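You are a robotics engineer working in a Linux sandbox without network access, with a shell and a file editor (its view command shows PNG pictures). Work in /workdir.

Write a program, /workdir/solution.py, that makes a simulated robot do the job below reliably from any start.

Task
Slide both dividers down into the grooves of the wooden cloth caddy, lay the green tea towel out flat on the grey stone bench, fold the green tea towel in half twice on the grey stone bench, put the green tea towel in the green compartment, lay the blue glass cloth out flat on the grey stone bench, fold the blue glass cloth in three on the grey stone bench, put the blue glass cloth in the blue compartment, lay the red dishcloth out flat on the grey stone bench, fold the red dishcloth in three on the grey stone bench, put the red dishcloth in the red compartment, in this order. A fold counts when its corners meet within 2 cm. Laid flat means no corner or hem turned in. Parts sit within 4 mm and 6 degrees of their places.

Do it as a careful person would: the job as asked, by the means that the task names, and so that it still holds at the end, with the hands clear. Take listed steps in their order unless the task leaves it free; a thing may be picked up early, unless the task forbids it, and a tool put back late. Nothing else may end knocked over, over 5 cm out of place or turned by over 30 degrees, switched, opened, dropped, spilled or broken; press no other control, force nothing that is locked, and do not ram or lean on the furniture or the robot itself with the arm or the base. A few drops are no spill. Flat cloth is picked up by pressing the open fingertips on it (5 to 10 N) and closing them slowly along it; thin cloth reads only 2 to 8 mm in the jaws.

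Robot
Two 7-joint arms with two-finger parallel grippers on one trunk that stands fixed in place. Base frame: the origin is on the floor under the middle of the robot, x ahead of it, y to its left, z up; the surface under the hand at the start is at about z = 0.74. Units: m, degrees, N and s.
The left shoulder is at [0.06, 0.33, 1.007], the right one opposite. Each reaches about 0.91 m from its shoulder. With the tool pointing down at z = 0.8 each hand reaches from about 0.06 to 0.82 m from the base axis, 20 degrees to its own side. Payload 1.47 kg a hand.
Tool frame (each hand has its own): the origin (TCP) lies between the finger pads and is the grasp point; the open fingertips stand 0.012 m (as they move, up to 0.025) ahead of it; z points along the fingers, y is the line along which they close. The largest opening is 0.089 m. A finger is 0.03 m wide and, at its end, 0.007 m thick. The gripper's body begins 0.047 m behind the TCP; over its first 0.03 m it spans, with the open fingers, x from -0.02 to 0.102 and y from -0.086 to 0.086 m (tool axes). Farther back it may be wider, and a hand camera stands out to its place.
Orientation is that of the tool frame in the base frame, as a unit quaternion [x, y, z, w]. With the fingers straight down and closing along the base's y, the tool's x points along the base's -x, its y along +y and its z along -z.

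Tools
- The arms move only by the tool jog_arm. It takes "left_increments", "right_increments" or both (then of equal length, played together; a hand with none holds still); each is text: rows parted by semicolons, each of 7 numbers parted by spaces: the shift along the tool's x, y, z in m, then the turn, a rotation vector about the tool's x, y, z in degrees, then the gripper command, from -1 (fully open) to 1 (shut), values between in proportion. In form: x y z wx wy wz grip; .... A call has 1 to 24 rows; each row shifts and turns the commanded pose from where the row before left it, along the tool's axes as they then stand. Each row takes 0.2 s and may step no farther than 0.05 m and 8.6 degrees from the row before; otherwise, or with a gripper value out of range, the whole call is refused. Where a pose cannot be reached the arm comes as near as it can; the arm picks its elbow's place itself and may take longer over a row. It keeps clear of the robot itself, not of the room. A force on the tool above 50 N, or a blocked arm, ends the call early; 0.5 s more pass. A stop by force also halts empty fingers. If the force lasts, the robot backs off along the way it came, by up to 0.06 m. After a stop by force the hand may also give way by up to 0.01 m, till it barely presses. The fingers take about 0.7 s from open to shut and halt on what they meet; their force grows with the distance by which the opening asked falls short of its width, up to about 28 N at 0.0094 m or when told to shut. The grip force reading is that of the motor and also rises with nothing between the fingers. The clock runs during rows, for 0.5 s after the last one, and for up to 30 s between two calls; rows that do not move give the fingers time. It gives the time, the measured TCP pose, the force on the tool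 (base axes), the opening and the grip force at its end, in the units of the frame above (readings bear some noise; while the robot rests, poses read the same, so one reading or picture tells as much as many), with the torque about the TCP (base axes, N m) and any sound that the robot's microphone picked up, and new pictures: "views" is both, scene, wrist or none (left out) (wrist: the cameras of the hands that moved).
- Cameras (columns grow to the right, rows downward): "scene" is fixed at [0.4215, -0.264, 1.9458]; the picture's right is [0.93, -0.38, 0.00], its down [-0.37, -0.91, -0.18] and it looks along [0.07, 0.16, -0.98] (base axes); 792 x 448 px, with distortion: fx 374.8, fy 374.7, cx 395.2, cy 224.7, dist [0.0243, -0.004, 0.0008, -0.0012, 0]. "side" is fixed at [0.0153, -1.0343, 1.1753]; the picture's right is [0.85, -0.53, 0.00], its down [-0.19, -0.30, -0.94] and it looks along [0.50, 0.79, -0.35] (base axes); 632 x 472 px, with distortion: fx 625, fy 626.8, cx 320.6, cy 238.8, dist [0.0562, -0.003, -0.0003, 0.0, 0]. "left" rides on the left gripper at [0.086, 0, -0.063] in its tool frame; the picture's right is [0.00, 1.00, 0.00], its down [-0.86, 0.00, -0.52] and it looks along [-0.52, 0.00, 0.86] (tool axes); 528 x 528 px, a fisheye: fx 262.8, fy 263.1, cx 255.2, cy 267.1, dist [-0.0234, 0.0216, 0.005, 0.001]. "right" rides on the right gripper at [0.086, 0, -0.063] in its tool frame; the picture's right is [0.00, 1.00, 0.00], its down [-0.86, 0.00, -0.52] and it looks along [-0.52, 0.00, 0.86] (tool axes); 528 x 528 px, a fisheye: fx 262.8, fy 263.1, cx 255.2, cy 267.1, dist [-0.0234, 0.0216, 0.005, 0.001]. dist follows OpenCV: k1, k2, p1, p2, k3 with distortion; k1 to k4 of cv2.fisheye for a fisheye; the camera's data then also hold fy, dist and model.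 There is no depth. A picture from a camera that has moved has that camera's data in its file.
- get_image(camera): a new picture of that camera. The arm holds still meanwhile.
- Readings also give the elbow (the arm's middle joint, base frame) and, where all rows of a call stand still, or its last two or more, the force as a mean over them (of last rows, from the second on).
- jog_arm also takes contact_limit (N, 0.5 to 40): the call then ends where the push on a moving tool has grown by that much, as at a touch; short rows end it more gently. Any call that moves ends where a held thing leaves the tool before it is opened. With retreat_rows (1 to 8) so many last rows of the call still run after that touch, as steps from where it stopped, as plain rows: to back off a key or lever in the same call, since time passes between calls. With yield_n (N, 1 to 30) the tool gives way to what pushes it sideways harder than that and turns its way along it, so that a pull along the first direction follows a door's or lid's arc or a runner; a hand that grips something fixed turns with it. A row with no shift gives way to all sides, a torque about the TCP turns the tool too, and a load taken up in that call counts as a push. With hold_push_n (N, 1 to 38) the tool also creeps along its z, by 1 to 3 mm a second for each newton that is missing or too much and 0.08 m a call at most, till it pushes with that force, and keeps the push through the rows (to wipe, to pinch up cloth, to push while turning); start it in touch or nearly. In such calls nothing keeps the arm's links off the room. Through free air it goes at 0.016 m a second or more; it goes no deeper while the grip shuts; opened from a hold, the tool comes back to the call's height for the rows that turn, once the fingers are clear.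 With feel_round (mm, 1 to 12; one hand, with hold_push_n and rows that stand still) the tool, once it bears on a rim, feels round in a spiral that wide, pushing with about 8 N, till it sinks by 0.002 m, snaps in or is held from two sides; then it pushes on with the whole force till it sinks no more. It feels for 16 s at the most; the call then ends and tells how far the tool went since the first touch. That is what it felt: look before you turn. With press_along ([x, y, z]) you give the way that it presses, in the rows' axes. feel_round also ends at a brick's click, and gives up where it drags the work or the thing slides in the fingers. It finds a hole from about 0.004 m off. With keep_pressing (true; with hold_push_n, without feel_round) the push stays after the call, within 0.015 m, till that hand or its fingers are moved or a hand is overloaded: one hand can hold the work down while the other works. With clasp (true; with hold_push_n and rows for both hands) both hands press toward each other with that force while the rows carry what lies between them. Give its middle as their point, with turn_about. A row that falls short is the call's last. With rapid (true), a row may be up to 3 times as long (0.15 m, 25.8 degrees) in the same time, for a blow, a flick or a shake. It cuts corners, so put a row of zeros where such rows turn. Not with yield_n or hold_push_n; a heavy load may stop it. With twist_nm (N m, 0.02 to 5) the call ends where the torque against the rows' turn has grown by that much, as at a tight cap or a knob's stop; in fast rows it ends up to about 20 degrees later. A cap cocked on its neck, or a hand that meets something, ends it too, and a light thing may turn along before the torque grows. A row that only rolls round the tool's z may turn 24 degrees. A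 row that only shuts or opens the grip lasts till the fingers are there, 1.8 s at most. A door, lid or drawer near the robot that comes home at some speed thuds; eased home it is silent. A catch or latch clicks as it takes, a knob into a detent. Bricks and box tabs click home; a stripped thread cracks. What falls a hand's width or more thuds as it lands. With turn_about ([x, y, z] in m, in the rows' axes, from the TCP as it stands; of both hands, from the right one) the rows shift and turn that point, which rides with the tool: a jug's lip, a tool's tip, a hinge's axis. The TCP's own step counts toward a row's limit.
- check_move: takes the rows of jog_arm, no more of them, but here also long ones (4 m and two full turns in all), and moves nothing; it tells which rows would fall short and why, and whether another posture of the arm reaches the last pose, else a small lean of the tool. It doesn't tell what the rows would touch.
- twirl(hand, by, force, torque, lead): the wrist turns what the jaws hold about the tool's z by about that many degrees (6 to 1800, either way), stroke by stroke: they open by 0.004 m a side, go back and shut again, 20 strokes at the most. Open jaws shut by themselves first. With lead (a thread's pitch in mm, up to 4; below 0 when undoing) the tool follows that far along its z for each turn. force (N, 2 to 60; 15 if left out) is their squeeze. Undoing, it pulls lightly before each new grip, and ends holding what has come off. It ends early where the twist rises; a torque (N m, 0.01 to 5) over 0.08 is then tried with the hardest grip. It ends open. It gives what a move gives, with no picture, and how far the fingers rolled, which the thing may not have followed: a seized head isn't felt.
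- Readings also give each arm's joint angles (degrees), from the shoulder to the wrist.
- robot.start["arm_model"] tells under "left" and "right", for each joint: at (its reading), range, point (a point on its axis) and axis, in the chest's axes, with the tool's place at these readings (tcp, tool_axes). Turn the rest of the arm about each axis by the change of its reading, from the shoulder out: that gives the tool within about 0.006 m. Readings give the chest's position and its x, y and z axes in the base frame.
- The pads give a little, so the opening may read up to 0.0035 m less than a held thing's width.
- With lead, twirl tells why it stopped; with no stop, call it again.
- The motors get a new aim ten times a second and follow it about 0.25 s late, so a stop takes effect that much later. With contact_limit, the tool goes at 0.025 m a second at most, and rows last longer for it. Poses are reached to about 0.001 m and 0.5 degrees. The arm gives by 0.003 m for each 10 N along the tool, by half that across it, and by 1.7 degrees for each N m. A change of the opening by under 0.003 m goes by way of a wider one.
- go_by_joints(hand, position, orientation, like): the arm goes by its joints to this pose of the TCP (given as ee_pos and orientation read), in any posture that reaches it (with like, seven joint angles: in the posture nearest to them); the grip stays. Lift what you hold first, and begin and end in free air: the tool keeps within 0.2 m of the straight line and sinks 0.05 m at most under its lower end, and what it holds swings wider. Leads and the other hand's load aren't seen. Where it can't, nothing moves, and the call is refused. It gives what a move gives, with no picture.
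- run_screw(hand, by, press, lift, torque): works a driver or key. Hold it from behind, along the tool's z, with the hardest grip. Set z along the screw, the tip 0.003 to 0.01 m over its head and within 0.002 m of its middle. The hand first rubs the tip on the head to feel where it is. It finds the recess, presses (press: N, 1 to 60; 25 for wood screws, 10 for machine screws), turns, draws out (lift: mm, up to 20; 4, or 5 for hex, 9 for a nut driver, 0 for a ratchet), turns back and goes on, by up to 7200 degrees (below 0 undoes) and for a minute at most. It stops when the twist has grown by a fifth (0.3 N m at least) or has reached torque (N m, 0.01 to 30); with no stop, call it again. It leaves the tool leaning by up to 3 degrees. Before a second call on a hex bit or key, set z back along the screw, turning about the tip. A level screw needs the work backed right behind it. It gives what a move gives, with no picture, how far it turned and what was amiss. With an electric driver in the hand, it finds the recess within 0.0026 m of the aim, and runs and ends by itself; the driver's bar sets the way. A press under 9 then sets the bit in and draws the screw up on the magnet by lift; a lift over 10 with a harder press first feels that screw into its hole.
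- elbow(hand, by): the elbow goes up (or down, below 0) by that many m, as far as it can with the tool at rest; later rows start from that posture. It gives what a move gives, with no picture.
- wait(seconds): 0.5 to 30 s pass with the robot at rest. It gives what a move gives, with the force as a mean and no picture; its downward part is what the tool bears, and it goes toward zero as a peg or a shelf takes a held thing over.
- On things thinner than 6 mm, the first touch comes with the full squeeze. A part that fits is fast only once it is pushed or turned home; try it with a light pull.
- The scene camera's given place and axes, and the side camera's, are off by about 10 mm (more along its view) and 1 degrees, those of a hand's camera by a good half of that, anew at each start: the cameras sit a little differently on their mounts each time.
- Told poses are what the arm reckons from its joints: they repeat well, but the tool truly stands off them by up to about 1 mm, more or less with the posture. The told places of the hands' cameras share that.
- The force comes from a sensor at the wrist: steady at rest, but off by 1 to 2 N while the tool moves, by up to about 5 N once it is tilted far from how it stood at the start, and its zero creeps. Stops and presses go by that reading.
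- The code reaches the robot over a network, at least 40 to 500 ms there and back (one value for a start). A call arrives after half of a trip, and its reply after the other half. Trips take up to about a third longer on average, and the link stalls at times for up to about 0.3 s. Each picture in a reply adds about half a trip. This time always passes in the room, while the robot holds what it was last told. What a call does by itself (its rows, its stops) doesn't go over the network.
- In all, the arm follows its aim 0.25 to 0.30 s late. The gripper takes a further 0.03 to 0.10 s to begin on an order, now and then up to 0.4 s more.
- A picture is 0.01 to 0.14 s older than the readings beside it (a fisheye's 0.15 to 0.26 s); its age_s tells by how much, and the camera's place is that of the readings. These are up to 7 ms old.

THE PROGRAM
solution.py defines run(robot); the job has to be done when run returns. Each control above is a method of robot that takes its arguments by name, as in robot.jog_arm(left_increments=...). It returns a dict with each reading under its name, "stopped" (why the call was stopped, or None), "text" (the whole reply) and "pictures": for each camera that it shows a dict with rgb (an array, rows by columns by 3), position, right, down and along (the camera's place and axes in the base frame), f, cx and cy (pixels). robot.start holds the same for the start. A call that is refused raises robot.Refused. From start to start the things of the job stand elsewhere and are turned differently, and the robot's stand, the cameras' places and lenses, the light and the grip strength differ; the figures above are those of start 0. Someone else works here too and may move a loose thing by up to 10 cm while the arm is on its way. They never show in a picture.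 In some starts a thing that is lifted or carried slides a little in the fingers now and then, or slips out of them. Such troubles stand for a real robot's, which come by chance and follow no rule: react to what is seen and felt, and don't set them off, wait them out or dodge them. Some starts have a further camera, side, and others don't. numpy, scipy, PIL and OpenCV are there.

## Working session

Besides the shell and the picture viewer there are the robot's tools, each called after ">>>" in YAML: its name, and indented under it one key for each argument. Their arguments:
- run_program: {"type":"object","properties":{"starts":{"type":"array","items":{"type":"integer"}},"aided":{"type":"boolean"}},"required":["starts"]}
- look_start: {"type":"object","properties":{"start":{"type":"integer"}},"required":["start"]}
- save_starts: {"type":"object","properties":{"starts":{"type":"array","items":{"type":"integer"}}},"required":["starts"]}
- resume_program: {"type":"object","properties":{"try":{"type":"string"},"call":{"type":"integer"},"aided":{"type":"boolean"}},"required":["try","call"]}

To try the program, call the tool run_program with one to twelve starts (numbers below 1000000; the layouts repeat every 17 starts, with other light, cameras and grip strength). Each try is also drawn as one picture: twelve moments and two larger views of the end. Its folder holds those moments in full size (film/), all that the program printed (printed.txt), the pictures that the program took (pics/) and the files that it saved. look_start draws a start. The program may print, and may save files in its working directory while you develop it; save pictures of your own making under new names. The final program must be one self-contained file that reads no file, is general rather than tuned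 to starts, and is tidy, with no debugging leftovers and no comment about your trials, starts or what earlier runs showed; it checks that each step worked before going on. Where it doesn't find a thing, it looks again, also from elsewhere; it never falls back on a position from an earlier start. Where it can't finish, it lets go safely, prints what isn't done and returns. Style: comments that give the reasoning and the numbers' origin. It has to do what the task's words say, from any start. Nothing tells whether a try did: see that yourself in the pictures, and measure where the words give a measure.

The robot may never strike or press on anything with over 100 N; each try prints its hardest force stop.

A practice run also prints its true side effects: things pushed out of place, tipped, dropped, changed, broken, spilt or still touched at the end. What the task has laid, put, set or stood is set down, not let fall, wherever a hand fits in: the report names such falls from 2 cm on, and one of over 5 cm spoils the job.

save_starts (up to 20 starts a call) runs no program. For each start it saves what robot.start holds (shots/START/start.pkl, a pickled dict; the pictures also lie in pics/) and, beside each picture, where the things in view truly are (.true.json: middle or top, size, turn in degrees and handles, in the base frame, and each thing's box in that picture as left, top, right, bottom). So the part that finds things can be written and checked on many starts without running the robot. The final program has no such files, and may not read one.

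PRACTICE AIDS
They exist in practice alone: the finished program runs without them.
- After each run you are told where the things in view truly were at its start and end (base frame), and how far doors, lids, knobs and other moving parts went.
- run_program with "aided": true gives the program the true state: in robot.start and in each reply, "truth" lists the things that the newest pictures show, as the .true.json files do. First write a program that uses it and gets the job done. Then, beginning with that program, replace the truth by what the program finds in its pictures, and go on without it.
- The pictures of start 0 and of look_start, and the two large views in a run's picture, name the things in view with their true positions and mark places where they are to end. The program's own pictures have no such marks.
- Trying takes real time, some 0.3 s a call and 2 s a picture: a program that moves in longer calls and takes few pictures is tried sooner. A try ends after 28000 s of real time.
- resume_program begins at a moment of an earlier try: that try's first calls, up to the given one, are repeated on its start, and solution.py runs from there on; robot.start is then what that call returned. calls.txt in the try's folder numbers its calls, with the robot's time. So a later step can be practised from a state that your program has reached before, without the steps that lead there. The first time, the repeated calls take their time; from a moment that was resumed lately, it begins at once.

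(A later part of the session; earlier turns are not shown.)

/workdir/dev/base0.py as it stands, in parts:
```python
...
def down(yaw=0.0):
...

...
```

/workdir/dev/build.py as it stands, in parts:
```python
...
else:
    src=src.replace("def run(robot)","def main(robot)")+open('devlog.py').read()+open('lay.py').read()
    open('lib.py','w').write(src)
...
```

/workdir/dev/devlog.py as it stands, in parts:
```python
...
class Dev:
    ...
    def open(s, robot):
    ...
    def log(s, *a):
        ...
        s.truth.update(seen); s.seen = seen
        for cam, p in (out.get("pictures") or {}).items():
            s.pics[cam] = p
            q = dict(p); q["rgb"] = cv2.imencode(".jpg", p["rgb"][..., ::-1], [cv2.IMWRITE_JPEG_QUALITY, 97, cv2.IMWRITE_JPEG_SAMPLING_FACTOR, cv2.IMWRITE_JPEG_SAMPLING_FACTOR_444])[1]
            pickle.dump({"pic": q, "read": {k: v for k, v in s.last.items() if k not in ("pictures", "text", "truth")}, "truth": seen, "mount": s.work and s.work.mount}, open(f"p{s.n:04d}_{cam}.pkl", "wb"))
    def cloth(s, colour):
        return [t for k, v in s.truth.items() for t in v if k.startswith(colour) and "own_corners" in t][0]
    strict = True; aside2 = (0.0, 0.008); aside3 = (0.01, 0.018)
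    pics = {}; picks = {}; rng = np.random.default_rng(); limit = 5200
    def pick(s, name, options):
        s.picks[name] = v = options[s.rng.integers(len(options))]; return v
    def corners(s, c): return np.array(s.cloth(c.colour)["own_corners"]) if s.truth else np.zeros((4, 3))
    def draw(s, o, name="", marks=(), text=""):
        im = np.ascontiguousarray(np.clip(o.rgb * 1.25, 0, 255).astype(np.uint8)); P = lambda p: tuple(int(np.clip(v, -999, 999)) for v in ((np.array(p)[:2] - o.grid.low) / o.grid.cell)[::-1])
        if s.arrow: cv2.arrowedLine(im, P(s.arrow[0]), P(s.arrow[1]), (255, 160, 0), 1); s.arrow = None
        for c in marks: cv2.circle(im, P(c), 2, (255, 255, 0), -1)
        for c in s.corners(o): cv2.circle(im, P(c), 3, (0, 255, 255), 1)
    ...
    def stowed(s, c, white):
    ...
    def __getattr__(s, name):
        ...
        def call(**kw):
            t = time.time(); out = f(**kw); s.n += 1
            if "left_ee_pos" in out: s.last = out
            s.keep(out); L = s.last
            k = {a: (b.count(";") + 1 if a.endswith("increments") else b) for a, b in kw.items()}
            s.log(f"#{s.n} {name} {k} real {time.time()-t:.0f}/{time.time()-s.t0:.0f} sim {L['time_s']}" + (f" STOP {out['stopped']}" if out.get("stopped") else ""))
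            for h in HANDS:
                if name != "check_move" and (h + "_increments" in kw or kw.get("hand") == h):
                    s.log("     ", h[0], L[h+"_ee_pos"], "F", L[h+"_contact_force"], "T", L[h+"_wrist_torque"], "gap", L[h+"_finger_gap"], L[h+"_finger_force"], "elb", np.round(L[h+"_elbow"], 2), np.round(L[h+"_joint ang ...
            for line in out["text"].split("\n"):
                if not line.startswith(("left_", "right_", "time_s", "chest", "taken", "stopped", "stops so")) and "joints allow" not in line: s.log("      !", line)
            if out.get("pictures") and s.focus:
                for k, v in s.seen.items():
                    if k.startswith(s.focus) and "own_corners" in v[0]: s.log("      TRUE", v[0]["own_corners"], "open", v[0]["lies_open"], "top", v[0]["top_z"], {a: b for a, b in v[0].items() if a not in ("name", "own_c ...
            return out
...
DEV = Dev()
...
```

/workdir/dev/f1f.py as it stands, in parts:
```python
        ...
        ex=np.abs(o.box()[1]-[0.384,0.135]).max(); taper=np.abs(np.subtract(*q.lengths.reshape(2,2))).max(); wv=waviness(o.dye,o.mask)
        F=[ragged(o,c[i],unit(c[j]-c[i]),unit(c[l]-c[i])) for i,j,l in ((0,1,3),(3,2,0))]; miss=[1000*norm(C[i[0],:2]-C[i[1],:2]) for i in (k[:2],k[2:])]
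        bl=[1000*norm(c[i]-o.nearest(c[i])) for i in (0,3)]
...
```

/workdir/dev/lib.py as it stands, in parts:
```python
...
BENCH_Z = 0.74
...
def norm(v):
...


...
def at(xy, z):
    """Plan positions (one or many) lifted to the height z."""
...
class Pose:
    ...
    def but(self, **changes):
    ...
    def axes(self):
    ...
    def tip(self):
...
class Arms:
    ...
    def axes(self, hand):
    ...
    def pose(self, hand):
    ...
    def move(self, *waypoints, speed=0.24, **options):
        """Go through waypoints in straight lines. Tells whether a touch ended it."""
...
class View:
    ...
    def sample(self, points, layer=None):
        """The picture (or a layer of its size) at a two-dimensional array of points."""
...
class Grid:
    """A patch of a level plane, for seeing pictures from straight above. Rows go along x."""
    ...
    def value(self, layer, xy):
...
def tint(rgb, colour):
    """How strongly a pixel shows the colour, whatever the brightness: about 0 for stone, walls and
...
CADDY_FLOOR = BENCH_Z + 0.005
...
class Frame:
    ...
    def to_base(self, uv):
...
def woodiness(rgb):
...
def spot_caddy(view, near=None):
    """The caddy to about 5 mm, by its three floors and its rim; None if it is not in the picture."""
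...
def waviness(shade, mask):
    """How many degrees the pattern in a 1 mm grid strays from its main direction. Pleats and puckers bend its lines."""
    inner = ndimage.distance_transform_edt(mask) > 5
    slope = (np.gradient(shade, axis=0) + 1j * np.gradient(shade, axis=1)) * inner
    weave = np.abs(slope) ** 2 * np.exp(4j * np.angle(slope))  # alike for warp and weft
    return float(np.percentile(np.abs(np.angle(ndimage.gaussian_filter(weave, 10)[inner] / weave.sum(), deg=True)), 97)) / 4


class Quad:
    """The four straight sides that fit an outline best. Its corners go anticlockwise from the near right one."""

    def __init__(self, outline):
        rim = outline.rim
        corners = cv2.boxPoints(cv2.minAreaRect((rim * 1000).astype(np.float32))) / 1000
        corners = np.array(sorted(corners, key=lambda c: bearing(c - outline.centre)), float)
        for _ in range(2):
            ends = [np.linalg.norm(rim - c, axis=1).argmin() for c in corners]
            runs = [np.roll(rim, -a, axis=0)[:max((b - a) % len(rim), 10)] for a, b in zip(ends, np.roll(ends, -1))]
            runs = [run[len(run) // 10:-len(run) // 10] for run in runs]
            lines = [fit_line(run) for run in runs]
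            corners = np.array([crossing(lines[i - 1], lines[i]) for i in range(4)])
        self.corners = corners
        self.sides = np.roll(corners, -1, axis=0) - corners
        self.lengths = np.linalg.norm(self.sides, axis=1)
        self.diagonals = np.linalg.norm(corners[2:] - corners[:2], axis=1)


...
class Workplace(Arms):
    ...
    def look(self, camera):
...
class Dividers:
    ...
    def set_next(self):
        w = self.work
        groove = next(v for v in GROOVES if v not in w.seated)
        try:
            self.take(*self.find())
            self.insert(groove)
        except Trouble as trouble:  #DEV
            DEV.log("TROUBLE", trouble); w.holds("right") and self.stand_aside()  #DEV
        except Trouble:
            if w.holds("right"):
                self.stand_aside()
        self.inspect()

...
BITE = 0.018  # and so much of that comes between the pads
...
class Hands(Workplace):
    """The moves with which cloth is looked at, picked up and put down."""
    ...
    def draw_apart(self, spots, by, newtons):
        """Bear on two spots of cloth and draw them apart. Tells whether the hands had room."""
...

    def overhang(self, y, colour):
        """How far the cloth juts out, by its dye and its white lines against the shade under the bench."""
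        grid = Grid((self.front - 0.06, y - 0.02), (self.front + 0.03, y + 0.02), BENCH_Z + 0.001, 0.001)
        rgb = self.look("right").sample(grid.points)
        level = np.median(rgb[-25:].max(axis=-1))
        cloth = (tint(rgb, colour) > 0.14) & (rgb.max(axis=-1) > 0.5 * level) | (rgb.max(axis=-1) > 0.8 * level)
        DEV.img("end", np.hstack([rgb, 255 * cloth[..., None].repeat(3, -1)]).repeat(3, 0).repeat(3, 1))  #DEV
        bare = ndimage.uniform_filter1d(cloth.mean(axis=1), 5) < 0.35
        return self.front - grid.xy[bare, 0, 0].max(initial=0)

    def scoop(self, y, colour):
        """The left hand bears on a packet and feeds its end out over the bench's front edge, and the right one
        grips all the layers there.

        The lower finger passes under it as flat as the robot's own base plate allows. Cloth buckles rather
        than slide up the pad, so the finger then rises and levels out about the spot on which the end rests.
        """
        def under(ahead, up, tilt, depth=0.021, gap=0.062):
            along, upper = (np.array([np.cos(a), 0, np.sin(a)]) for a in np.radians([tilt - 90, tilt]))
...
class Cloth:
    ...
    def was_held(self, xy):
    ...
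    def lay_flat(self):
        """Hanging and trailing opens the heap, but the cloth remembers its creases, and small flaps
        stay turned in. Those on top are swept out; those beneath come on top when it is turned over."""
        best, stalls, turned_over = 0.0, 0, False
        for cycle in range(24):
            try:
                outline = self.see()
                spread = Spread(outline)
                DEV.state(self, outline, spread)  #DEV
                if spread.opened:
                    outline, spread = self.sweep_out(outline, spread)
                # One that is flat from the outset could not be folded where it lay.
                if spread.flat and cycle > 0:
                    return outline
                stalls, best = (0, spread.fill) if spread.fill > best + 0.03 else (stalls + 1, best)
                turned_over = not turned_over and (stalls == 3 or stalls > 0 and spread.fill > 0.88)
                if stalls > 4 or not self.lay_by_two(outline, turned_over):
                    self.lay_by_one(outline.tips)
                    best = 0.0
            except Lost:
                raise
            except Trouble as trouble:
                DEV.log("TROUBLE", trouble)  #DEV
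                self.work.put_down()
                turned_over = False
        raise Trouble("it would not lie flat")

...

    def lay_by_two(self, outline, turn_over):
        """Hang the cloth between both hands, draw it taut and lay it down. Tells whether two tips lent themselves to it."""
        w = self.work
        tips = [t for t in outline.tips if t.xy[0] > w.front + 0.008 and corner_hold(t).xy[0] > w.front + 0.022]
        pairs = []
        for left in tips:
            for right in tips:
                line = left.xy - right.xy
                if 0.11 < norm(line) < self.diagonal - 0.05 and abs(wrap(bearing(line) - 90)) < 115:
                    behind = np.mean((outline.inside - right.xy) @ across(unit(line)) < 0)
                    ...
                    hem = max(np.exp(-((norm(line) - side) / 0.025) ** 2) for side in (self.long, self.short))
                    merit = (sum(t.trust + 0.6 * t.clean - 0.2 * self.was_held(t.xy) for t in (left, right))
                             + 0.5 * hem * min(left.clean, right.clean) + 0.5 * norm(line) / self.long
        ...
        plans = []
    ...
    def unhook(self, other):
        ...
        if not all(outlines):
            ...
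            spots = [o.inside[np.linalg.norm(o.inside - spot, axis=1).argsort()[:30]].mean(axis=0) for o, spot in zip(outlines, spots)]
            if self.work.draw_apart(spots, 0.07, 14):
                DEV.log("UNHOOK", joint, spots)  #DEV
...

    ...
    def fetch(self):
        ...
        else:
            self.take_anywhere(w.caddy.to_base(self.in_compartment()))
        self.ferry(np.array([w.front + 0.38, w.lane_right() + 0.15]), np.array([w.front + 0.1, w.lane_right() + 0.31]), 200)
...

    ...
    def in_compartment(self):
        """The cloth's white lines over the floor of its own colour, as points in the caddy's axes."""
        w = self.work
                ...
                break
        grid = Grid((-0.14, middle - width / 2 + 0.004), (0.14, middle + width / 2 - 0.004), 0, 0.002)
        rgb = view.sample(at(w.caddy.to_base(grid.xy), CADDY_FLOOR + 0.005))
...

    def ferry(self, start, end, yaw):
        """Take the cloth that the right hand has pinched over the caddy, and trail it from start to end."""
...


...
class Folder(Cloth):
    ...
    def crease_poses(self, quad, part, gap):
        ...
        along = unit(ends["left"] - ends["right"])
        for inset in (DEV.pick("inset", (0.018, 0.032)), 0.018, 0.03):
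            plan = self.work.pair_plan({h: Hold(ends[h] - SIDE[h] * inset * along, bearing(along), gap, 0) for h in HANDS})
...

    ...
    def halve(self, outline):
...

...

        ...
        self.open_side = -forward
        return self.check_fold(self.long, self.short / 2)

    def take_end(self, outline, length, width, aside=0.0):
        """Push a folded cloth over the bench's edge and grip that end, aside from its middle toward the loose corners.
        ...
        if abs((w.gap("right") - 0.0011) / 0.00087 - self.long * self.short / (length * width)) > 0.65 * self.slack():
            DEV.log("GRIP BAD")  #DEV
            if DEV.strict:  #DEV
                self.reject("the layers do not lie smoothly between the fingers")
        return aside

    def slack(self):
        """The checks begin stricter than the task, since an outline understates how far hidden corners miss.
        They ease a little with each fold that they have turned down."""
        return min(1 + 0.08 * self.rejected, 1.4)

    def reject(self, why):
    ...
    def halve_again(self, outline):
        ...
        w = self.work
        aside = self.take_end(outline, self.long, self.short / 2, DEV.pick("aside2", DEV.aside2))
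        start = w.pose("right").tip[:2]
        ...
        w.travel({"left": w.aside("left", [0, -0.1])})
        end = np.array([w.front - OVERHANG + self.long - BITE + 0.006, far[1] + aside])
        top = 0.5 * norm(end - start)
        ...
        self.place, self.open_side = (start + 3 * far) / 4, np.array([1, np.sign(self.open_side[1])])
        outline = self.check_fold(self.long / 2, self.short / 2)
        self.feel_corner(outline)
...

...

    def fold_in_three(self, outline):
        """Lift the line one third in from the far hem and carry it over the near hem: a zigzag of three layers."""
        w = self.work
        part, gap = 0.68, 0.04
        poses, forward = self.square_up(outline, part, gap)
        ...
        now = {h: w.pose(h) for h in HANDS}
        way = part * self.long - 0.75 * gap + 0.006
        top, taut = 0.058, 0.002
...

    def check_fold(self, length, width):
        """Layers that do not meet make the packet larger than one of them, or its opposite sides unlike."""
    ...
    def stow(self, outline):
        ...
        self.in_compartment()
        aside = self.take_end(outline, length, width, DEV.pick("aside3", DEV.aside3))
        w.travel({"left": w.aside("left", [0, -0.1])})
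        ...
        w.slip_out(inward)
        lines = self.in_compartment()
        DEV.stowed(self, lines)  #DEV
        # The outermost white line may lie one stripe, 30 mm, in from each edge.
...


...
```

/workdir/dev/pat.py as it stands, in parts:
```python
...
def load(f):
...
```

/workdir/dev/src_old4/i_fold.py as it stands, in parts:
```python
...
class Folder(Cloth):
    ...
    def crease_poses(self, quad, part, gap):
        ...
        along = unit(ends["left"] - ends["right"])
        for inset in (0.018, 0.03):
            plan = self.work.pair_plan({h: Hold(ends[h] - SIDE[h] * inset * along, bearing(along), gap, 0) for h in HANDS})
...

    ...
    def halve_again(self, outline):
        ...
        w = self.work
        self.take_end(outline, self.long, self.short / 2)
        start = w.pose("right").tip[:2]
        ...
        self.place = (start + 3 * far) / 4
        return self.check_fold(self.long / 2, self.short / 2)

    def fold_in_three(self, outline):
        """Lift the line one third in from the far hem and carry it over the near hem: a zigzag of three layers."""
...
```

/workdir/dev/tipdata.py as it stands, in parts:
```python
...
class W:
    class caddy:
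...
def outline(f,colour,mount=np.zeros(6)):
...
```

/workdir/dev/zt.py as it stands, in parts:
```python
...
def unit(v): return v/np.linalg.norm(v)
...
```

View /tmp/m.png

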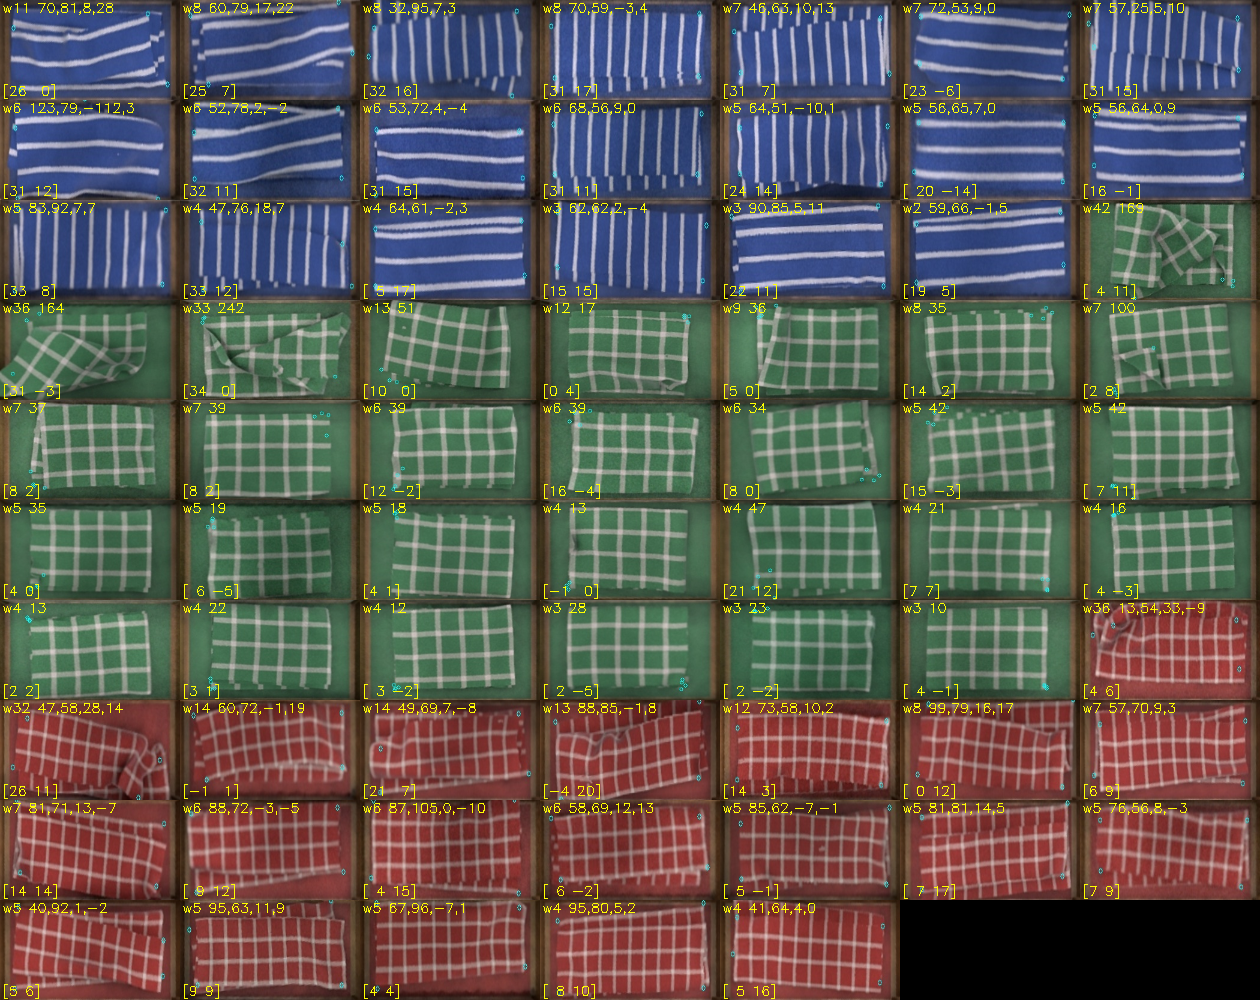

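```bash
cd /workdir/dev; cp -r src src_old5; cat ed.py; python3 - <<'E'
from ed import sub,cut
import re
def rep(f,a,b):
    p='src/'+f+'.py'; s=open(p).read(); assert s.count(a)==1,(f,a,s.count(a)); open(p,'w').write(s.replace(a,b))
def between(f,a,b,new):
    p='src/'+f+'.py'; s=open(p).read(); i=s.index(a); j=s.index(b,i) if b else len(s); open(p,'w').write(s[:i]+new+s[j:])
between('g_hands','    def overhang(','    def scoop(','''    def overhang(self, y, colour):
        """How far the longest layer juts out, by its dye and its white lines against the shade under the bench."""
        grid = Grid((self.front - 0.06, y - 0.02), (self.front + 0.03, y + 0.02), BENCH_Z + 0.001, 0.001)
        rgb = self.look("right").sample(grid.points)
        light = rgb.max(axis=-1) / np.median(rgb[-25:].max(axis=-1))
        # The floor has dark reds and blues of its own, but no green.
        cloth = (tint(rgb, colour) > 0.14) & (light > (0.2 if colour == "green" else 0.5)) | (light > 0.6)
        # A dark band under 11 mm wide is only the shadow of one layer on the next.
        bare = ndimage.binary_opening(ndimage.uniform_filter1d(cloth.mean(axis=1), 3) < 0.45, np.ones(11))
        return self.front - grid.xy[bare, 0, 0].max(initial=0) - grid.cell

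''')
rep('d_outline','class Quad:','''def raggedness(outline, corner, *toward):
    """How far the pattern in the 6 cm at a corner is from plain rows and columns, which make a picture of
    rank one. Where the top layer ends short or is turned in, its lines break off."""
    steps = np.arange(0.002, 0.06, 0.001)[:, None]
    rows, columns = (steps * unit(point - corner) for point in toward)
    strengths = np.linalg.svd(outline.grid.value(outline.dye, corner + rows[:, None] + columns), compute_uv=False)
    return norm(strengths[1:]) / max(strengths[0], 1e-9)


class Quad:''')
rep('i_fold','for inset in (DEV.pick("inset", (0.018, 0.032)), 0.018, 0.03):','for inset in (0.018, 0.03):')
rep('i_fold','''        w = self.work
        w.move({h: w.pose(h).but(gap=0.02)''','''        w = self.work
        self.held = [w.pose(h).tip[:2] for h in hands]
        w.move({h: w.pose(h).but(gap=0.02)''')
rep('i_fold','''        return self.check_fold(self.long, self.short / 2)
''','''        outline = self.check_fold(self.long, self.short / 2)
        # The next fold will hide these corners. Hems within a finger's width of each other score under 0.18.
        a, b, c, d = Quad(outline).corners
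        DEV.log("RAGGED", round(raggedness(outline, a, b, d), 3), round(raggedness(outline, d, c, a), 3))  #DEV
        if max(raggedness(outline, a, b, d), raggedness(outline, d, c, a)) > 0.185 * self.slack():
            self.reject("the corners do not meet")
        return outline
''')
rep('i_fold','''            DEV.log("GRIP BAD")  #DEV
            if DEV.strict:  #DEV
                self.reject(''','''            self.reject(''')
rep('i_fold','''        They ease a little with each fold that they have turned down."""
        return min(1 + 0.08 * self.rejected, 1.4)''','''        They ease a little once they have turned down several folds of the same cloth."""
        return np.clip(1 + 0.08 * (self.rejected - 3), 1, 1.4)''')
rep('i_fold','aside = self.take_end(outline, self.long, self.short / 2, DEV.pick("aside2", DEV.aside2))','self.take_end(outline, self.long, self.short / 2)')
rep('i_fold','self.long - BITE + 0.006, far[1] + aside])','self.long - BITE + 0.01, far[1]])  # the jaws give 10 mm back')
between('i_fold','        outline = self.check_fold(self.long / 2, self.short / 2)','    def fold_in_three','        return self.check_fold(self.long / 2, self.short / 2)\n\n')
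rep('i_fold','part, gap = 0.68, 0.04','part, gap = 0.67, 0.04')
rep('i_fold','way = part * self.long - 0.75 * gap + 0.006','way = part * self.long - 0.65 * gap  # what the jaws gather has gone that much of the way already')
rep('i_fold','DEV.pick("aside3", DEV.aside3))','0.018)')
between('i_fold','        lines = self.in_compartment()\n',None,'''        lines, wavy = self.in_compartment()
        DEV.stowed(self, lines); DEV.log("WAVY", round(wavy))  #DEV
        # The outermost white line may lie one stripe, 30 mm, in from each edge.
        excess = np.ptp(np.percentile(lines, [1, 99], axis=0), axis=0) - [length, width] if len(lines) > 300 else -np.ones(2)
        if excess.min() < -0.05 or excess.max() > 0.025 or wavy > 18 * self.slack():
            self.reject("it does not lie folded in its compartment")
''')
rep('h_cloth','w.caddy.to_base(self.in_compartment()))','w.caddy.to_base(self.in_compartment()[0]))')
rep('h_cloth','''as points in the caddy's axes."""''','''as points in the caddy's axes, and their waviness."""''')
between('h_cloth','        grid = Grid((-0.14, middle','    def ferry','''        grid = Grid((-0.14, middle - width / 2 + 0.004), (0.14, middle + width / 2 - 0.004), 0, 0.001)
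        rgb = view.sample(at(w.caddy.to_base(grid.xy), CADDY_FLOOR + 0.005))
        weakest = rgb.min(axis=-1)
        white = (weakest > 1.6 * np.percentile(weakest, 40) + 8) & (woodiness(rgb) < 0.12)
        lines = grid.xy[::2, ::2][white[::2, ::2]]
        if len(lines) < 300:
            return lines, 0.0
        low, high = np.percentile(lines, [1, 99], axis=0)
        return lines, waviness(tint(cv2.GaussianBlur(rgb, (0, 0), 1.0), self.colour), ((grid.xy > low) & (grid.xy < high)).all(axis=-1))

''')
rep('d_outline','''    inner = ndimage.distance_transform_edt(mask) > 5
''','''    inner = ndimage.distance_transform_edt(mask) > 5
    if not inner.any():
        return 45.0
''')
rep('h_cloth','''(stalls == 3 or stalls > 0 and spread.fill > 0.88)
                if stalls > 4 or not self.lay_by_two(outline, turned_over):''','''(stalls == 3 or spread.fill > (0.88 if stalls else 0.93))
                # The ends of a crease look like corners, but hanging by them leaves the cloth doubled.
                shun = 1.0 if spread.fill < 0.62 and (stalls or cycle == 0) else 0.2
                if stalls > 4 or not self.lay_by_two(outline, turned_over and not spread.flat, shun):''')
rep('h_cloth','def lay_by_two(self, outline, turn_over):','def lay_by_two(self, outline, turn_over, shun):')
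rep('h_cloth','- 0.2 * self.was_held(t.xy)','- shun * self.was_held(t.xy)')
rep('h_cloth','draw_apart(spots, 0.07, 14)','draw_apart(spots, 0.1, 24)')
s=open('devlog.py').read()
s=s.replace("            t = time.time(); out = f(**kw)","            if time.time() - s.t0 > s.limit + 700: raise TimeoutError\n            t = time.time(); out = f(**kw)").replace("limit = 5200","limit = 6500")
open('devlog.py','w').write(s)
E
cat build.py; cat dry.sh; grep -n "DEV" src/*.py | grep -v "#DEV"; ./dry.sh 0 6 2>&1 | tail -12
```

```text
def sub(f,a,b):
    s=open('src/'+f).read(); assert a in s,(f,a); open('src/'+f,'w').write(s.replace(a,b))
def cut(f,a,b,new):
    s=open('src/'+f).read(); i=s.index(a); j=s.index(b,i) if b else len(s); open('src/'+f,'w').write(s[:i]+new+s[j:])
import sys,glob,re,os
os.chdir('/workdir/dev')
src="\n\n".join(open(f).read() for f in sorted(glob.glob('src/*.py')))
if '--final' in sys.argv:
    src="\n".join(l for l in src.split("\n") if not l.rstrip().endswith('#DEV'))
else:
    src=src.replace("def run(robot)","def main(robot)")+open('devlog.py').read()+open('lay.py').read()
    open('lib.py','w').write(src)
    if '--lib' in sys.argv: sys.exit()
    for f in sys.argv[1:]: src+="\n"+open(f).read()
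compile(src,'solution.py','exec')
open('/workdir/solution.py','w').write(src)
#!/bin/bash
# dry.sh layouts...   (uses a copy of the full dev build)
python3 build.py --lib; cp lib.py /tmp/drysol.py; for L in "$@"; do echo $L; done | OMP_NUM_THREADS=1 xargs -P2 -I{} sh -c 'python3 fake2.py {} >/dev/null'
for L in "$@"; do echo "== $L stowed $(grep -c 'RESULT stowed' /tmp/fk$L/log.txt)"; grep -E "TROUBLE|Error|NO ROOM|SWEEP none" /tmp/fk$L/log.txt | grep -v AssertionError | cut -c1-150 | sort | uniq -c | sort -rn | head -4; done
== 0 stowed 0
      1 ValueError: too many values to unpack (expected 2)
== 6 stowed 0
      1 ValueError: too many values to unpack (expected 2)
```

```bash
cd /workdir/dev; grep -n "in_compartment\|check_fold\|overhang" fake2.py | cut -c1-250; grep -B6 ValueError /tmp/fk0/log.txt | cut -c1-160
```

```text
49:M.Cloth.in_compartment=inc
52:M.Dev.snaps=False; M.Hands.overhang=lambda *a:.025
  File "/tmp/drysol.py", line 2128, in put_away
    cloth.stow(cloth.fold(cloth.lay_flat()))
    ~~~~~~~~~~^^^^^^^^^^^^^^^^^^^^^^^^^^^^^^
  File "/tmp/drysol.py", line 2098, in stow
    lines, wavy = self.in_compartment()
    ^^^^^^^^^^^
ValueError: too many values to unpack (expected 2)
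```

```bash
cd /workdir/dev; sed -i 's/^M.Cloth.in_compartment=inc/M.Cloth.in_compartment=lambda s:(inc(s),5.0)/' fake2.py; ./dry.sh 0 6 2>&1 | tail -12; grep -h -E "RAGGED|WAVY" /tmp/fk0/log.txt | head; cat > t_inc.py <<'E'
from pat import *
import re
for d in ('043_start125','043_start121','043_start130','043_start129'):
    f=sorted(glob.glob(f'../runs/{d}/d*_stowed.jpg'))[-1]; n=f.split('/')[-1][1:5]; col={'g':'green','b':'blue','r':'red'}[f.split('_')[-2]]
    v,T=load(f'../runs/{d}/p{n}_right.pkl')
    class W: pass
    w=W(); w.caddy=spot_caddy(v); w.look_right=lambda *a:v; w.see_caddy=lambda p:True
    lines,wv=Cloth(w,col,0).in_compartment(); print(d,col,len(lines),round(wv),np.ptp(np.percentile(lines,[1,99],axis=0),axis=0))
    n=int(sorted(glob.glob(f'../runs/{d}/d*scoop0.jpg'))[-1].split('/')[-1][1:5]); v,T=load(f'../runs/{d}/p{n:04d}_right.pkl'); w.look=lambda c:v; w.front=float(re.findall(r'^bench (\S+)',open(f'../runs/{d}/log.txt').read(),re.M)[-1])
    print(Hands.overhang(w,pickle.load(open(f'../runs/{d}/p{n:04d}_right.pkl','rb'))['read']['right_ee_pos'][1],col))
E
python3 t_inc.py; sed -i 's/F=\[ragged(o,c\[i\],unit(c\[j\]-c\[i\]),unit(c\[l\]-c\[i\]))/F=[[round(100*raggedness(o,c[i],c[j],c[l]))]/' f1f.py; python3 f1f.py 043 | cut -c1-100
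```

```text
== 0 stowed 3
== 6 stowed 3
RAGGED 0.001 0.002
WAVY 5
WAVY 5
WAVY 5
spot caddy [ 0.54  -0.364] 265.0 0.71
043_start125 green 1841 43 [0.196 0.134]
0.022999999999999965
spot caddy [ 0.466 -0.29 ] 89.0 0.56
043_start121 green 2152 4 [0.195 0.13 ]
0.022999999999999965
spot caddy [ 0.626 -0.294] 270.0 0.81
043_start130 blue 1460 5 [0.246 0.09 ]
0.020999999999999963
spot caddy [ 0.534 -0.284] 273.0 0.57
043_start129 red 1726 3 [0.2435 0.09  ]
0.020999999999999963
124 [9.0, 33.0] ex 9 tap 7 wav 9 blunt [1.0, 3.0] | [21, 9]
128 [27.0, 17.0] ex 15 tap 6 wav 26 blunt [5.0, 5.0] | [43, 23]
123 [22.0, 6.0] ex 10 tap 2 wav 6 blunt [4.0, 1.0] | [10, 6]
128 [14.0, 8.0] ex 12 tap 9 wav 11 blunt [1.0, 1.0] | [13, 6]
125 [8.0, 6.0] ex 8 tap 4 wav 9 blunt [4.0, 1.0] | [11, 9]
121 [7.0, 4.0] ex 7 tap 3 wav 8 blunt [1.0, 0.0] | [12, 6]
```

```bash
cd /workdir/dev; cat > t_oh.py <<'E'
from pat import *
import re
for d,ns in (('043_start125',(658,660,662)),('043_start128',(645,647,649))):
  for n in ns:
    f=f'../runs/{d}/p{n:04d}_right.pkl'; v,T=load(f)
    class W: pass
    w=W(); w.look=lambda c:v; w.front=float(re.findall(r'^bench (\S+)',open(f'../runs/{d}/log.txt').read(),re.M)[-1]); y=pickle.load(open(f,'rb'))['read']['right_ee_pos'][1]
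    print(d,n,round(Hands.overhang(w,y,'green'),3))
  g=Grid((w.front-0.04,y-0.02),(w.front+0.03,y+0.02),BENCH_Z+0.001,0.001); rgb=v.sample(g.points); light=rgb.max(-1)/np.median(rgb[-25:].max(-1))
  print((100*np.median(light,1)[:22]).round().astype(int)); print((100*np.median(tint(rgb,'green'),1)[:22]).round().astype(int))
E
python3 t_oh.py
```

```text
043_start125 658 0.012
043_start125 660 0.021
043_start125 662 0.023
[18 18 16 16 14 13 11 17 15 12 19 32 31 33 28 47 59 58 78 95 96 92]
[-10  -9  -9 -10 -10 -10 -11 -19 -29 -25  -1  16  23  26  25   8   2  -1   0   1   1   1]
043_start128 645 0.009
043_start128 647 0.021
043_start128 649 0.031
[ 19  18  18  19  17  17  16  14  21  32  32  31  31  26  40  96 109 110 110 110 111 113]
[-13 -14 -15 -16 -17 -14 -17  -5  15  23  27  26  25  12   3   2   2   2   2   3   2   2]
```

```bash
cd /workdir/dev; sed -i 's/cloth.mean(axis=1), 3) < 0.45/cloth.mean(axis=1), 3) < 0.35/' src/g_hands.py; python3 build.py; python3 t_oh.py | grep start; tail -12 ../solution.py | cut -c1-160; df -h /workdir | tail -1
```

```text
043_start125 658 0.013
043_start125 660 0.022
043_start125 662 0.029
043_start128 645 0.009
043_start128 647 0.022
043_start128 649 0.032
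                    if k.startswith(s.focus) and "own_corners" in v[0]: s.log("      TRUE", v[0]["own_corners"], "open", v[0]["lies_open"], "top", v[0]["top_z"]
            return out
        return call
DEV = Dev()
def run(robot):
    DEV.open(robot)
    try: main(DEV)
    except TimeoutError: pass
    except Exception:
        DEV.log(traceback.format_exc()); print(traceback.format_exc()[-200:])
LAY=[[0.546, -0.203, -163.0], [0.595, -0.265, 76.0], [0.461, -0.295, 90.0], [0.539, -0.272, -99.0], [0.514, -0.204, -96.0], [0.522, -0.198, 106.0], [0.544, -0.3
def layout(w): return int(np.argmin([w.caddy.apart(Frame(*l)) for l in LAY]))
/dev/vda        252G  6.7G   75G   9% /
```

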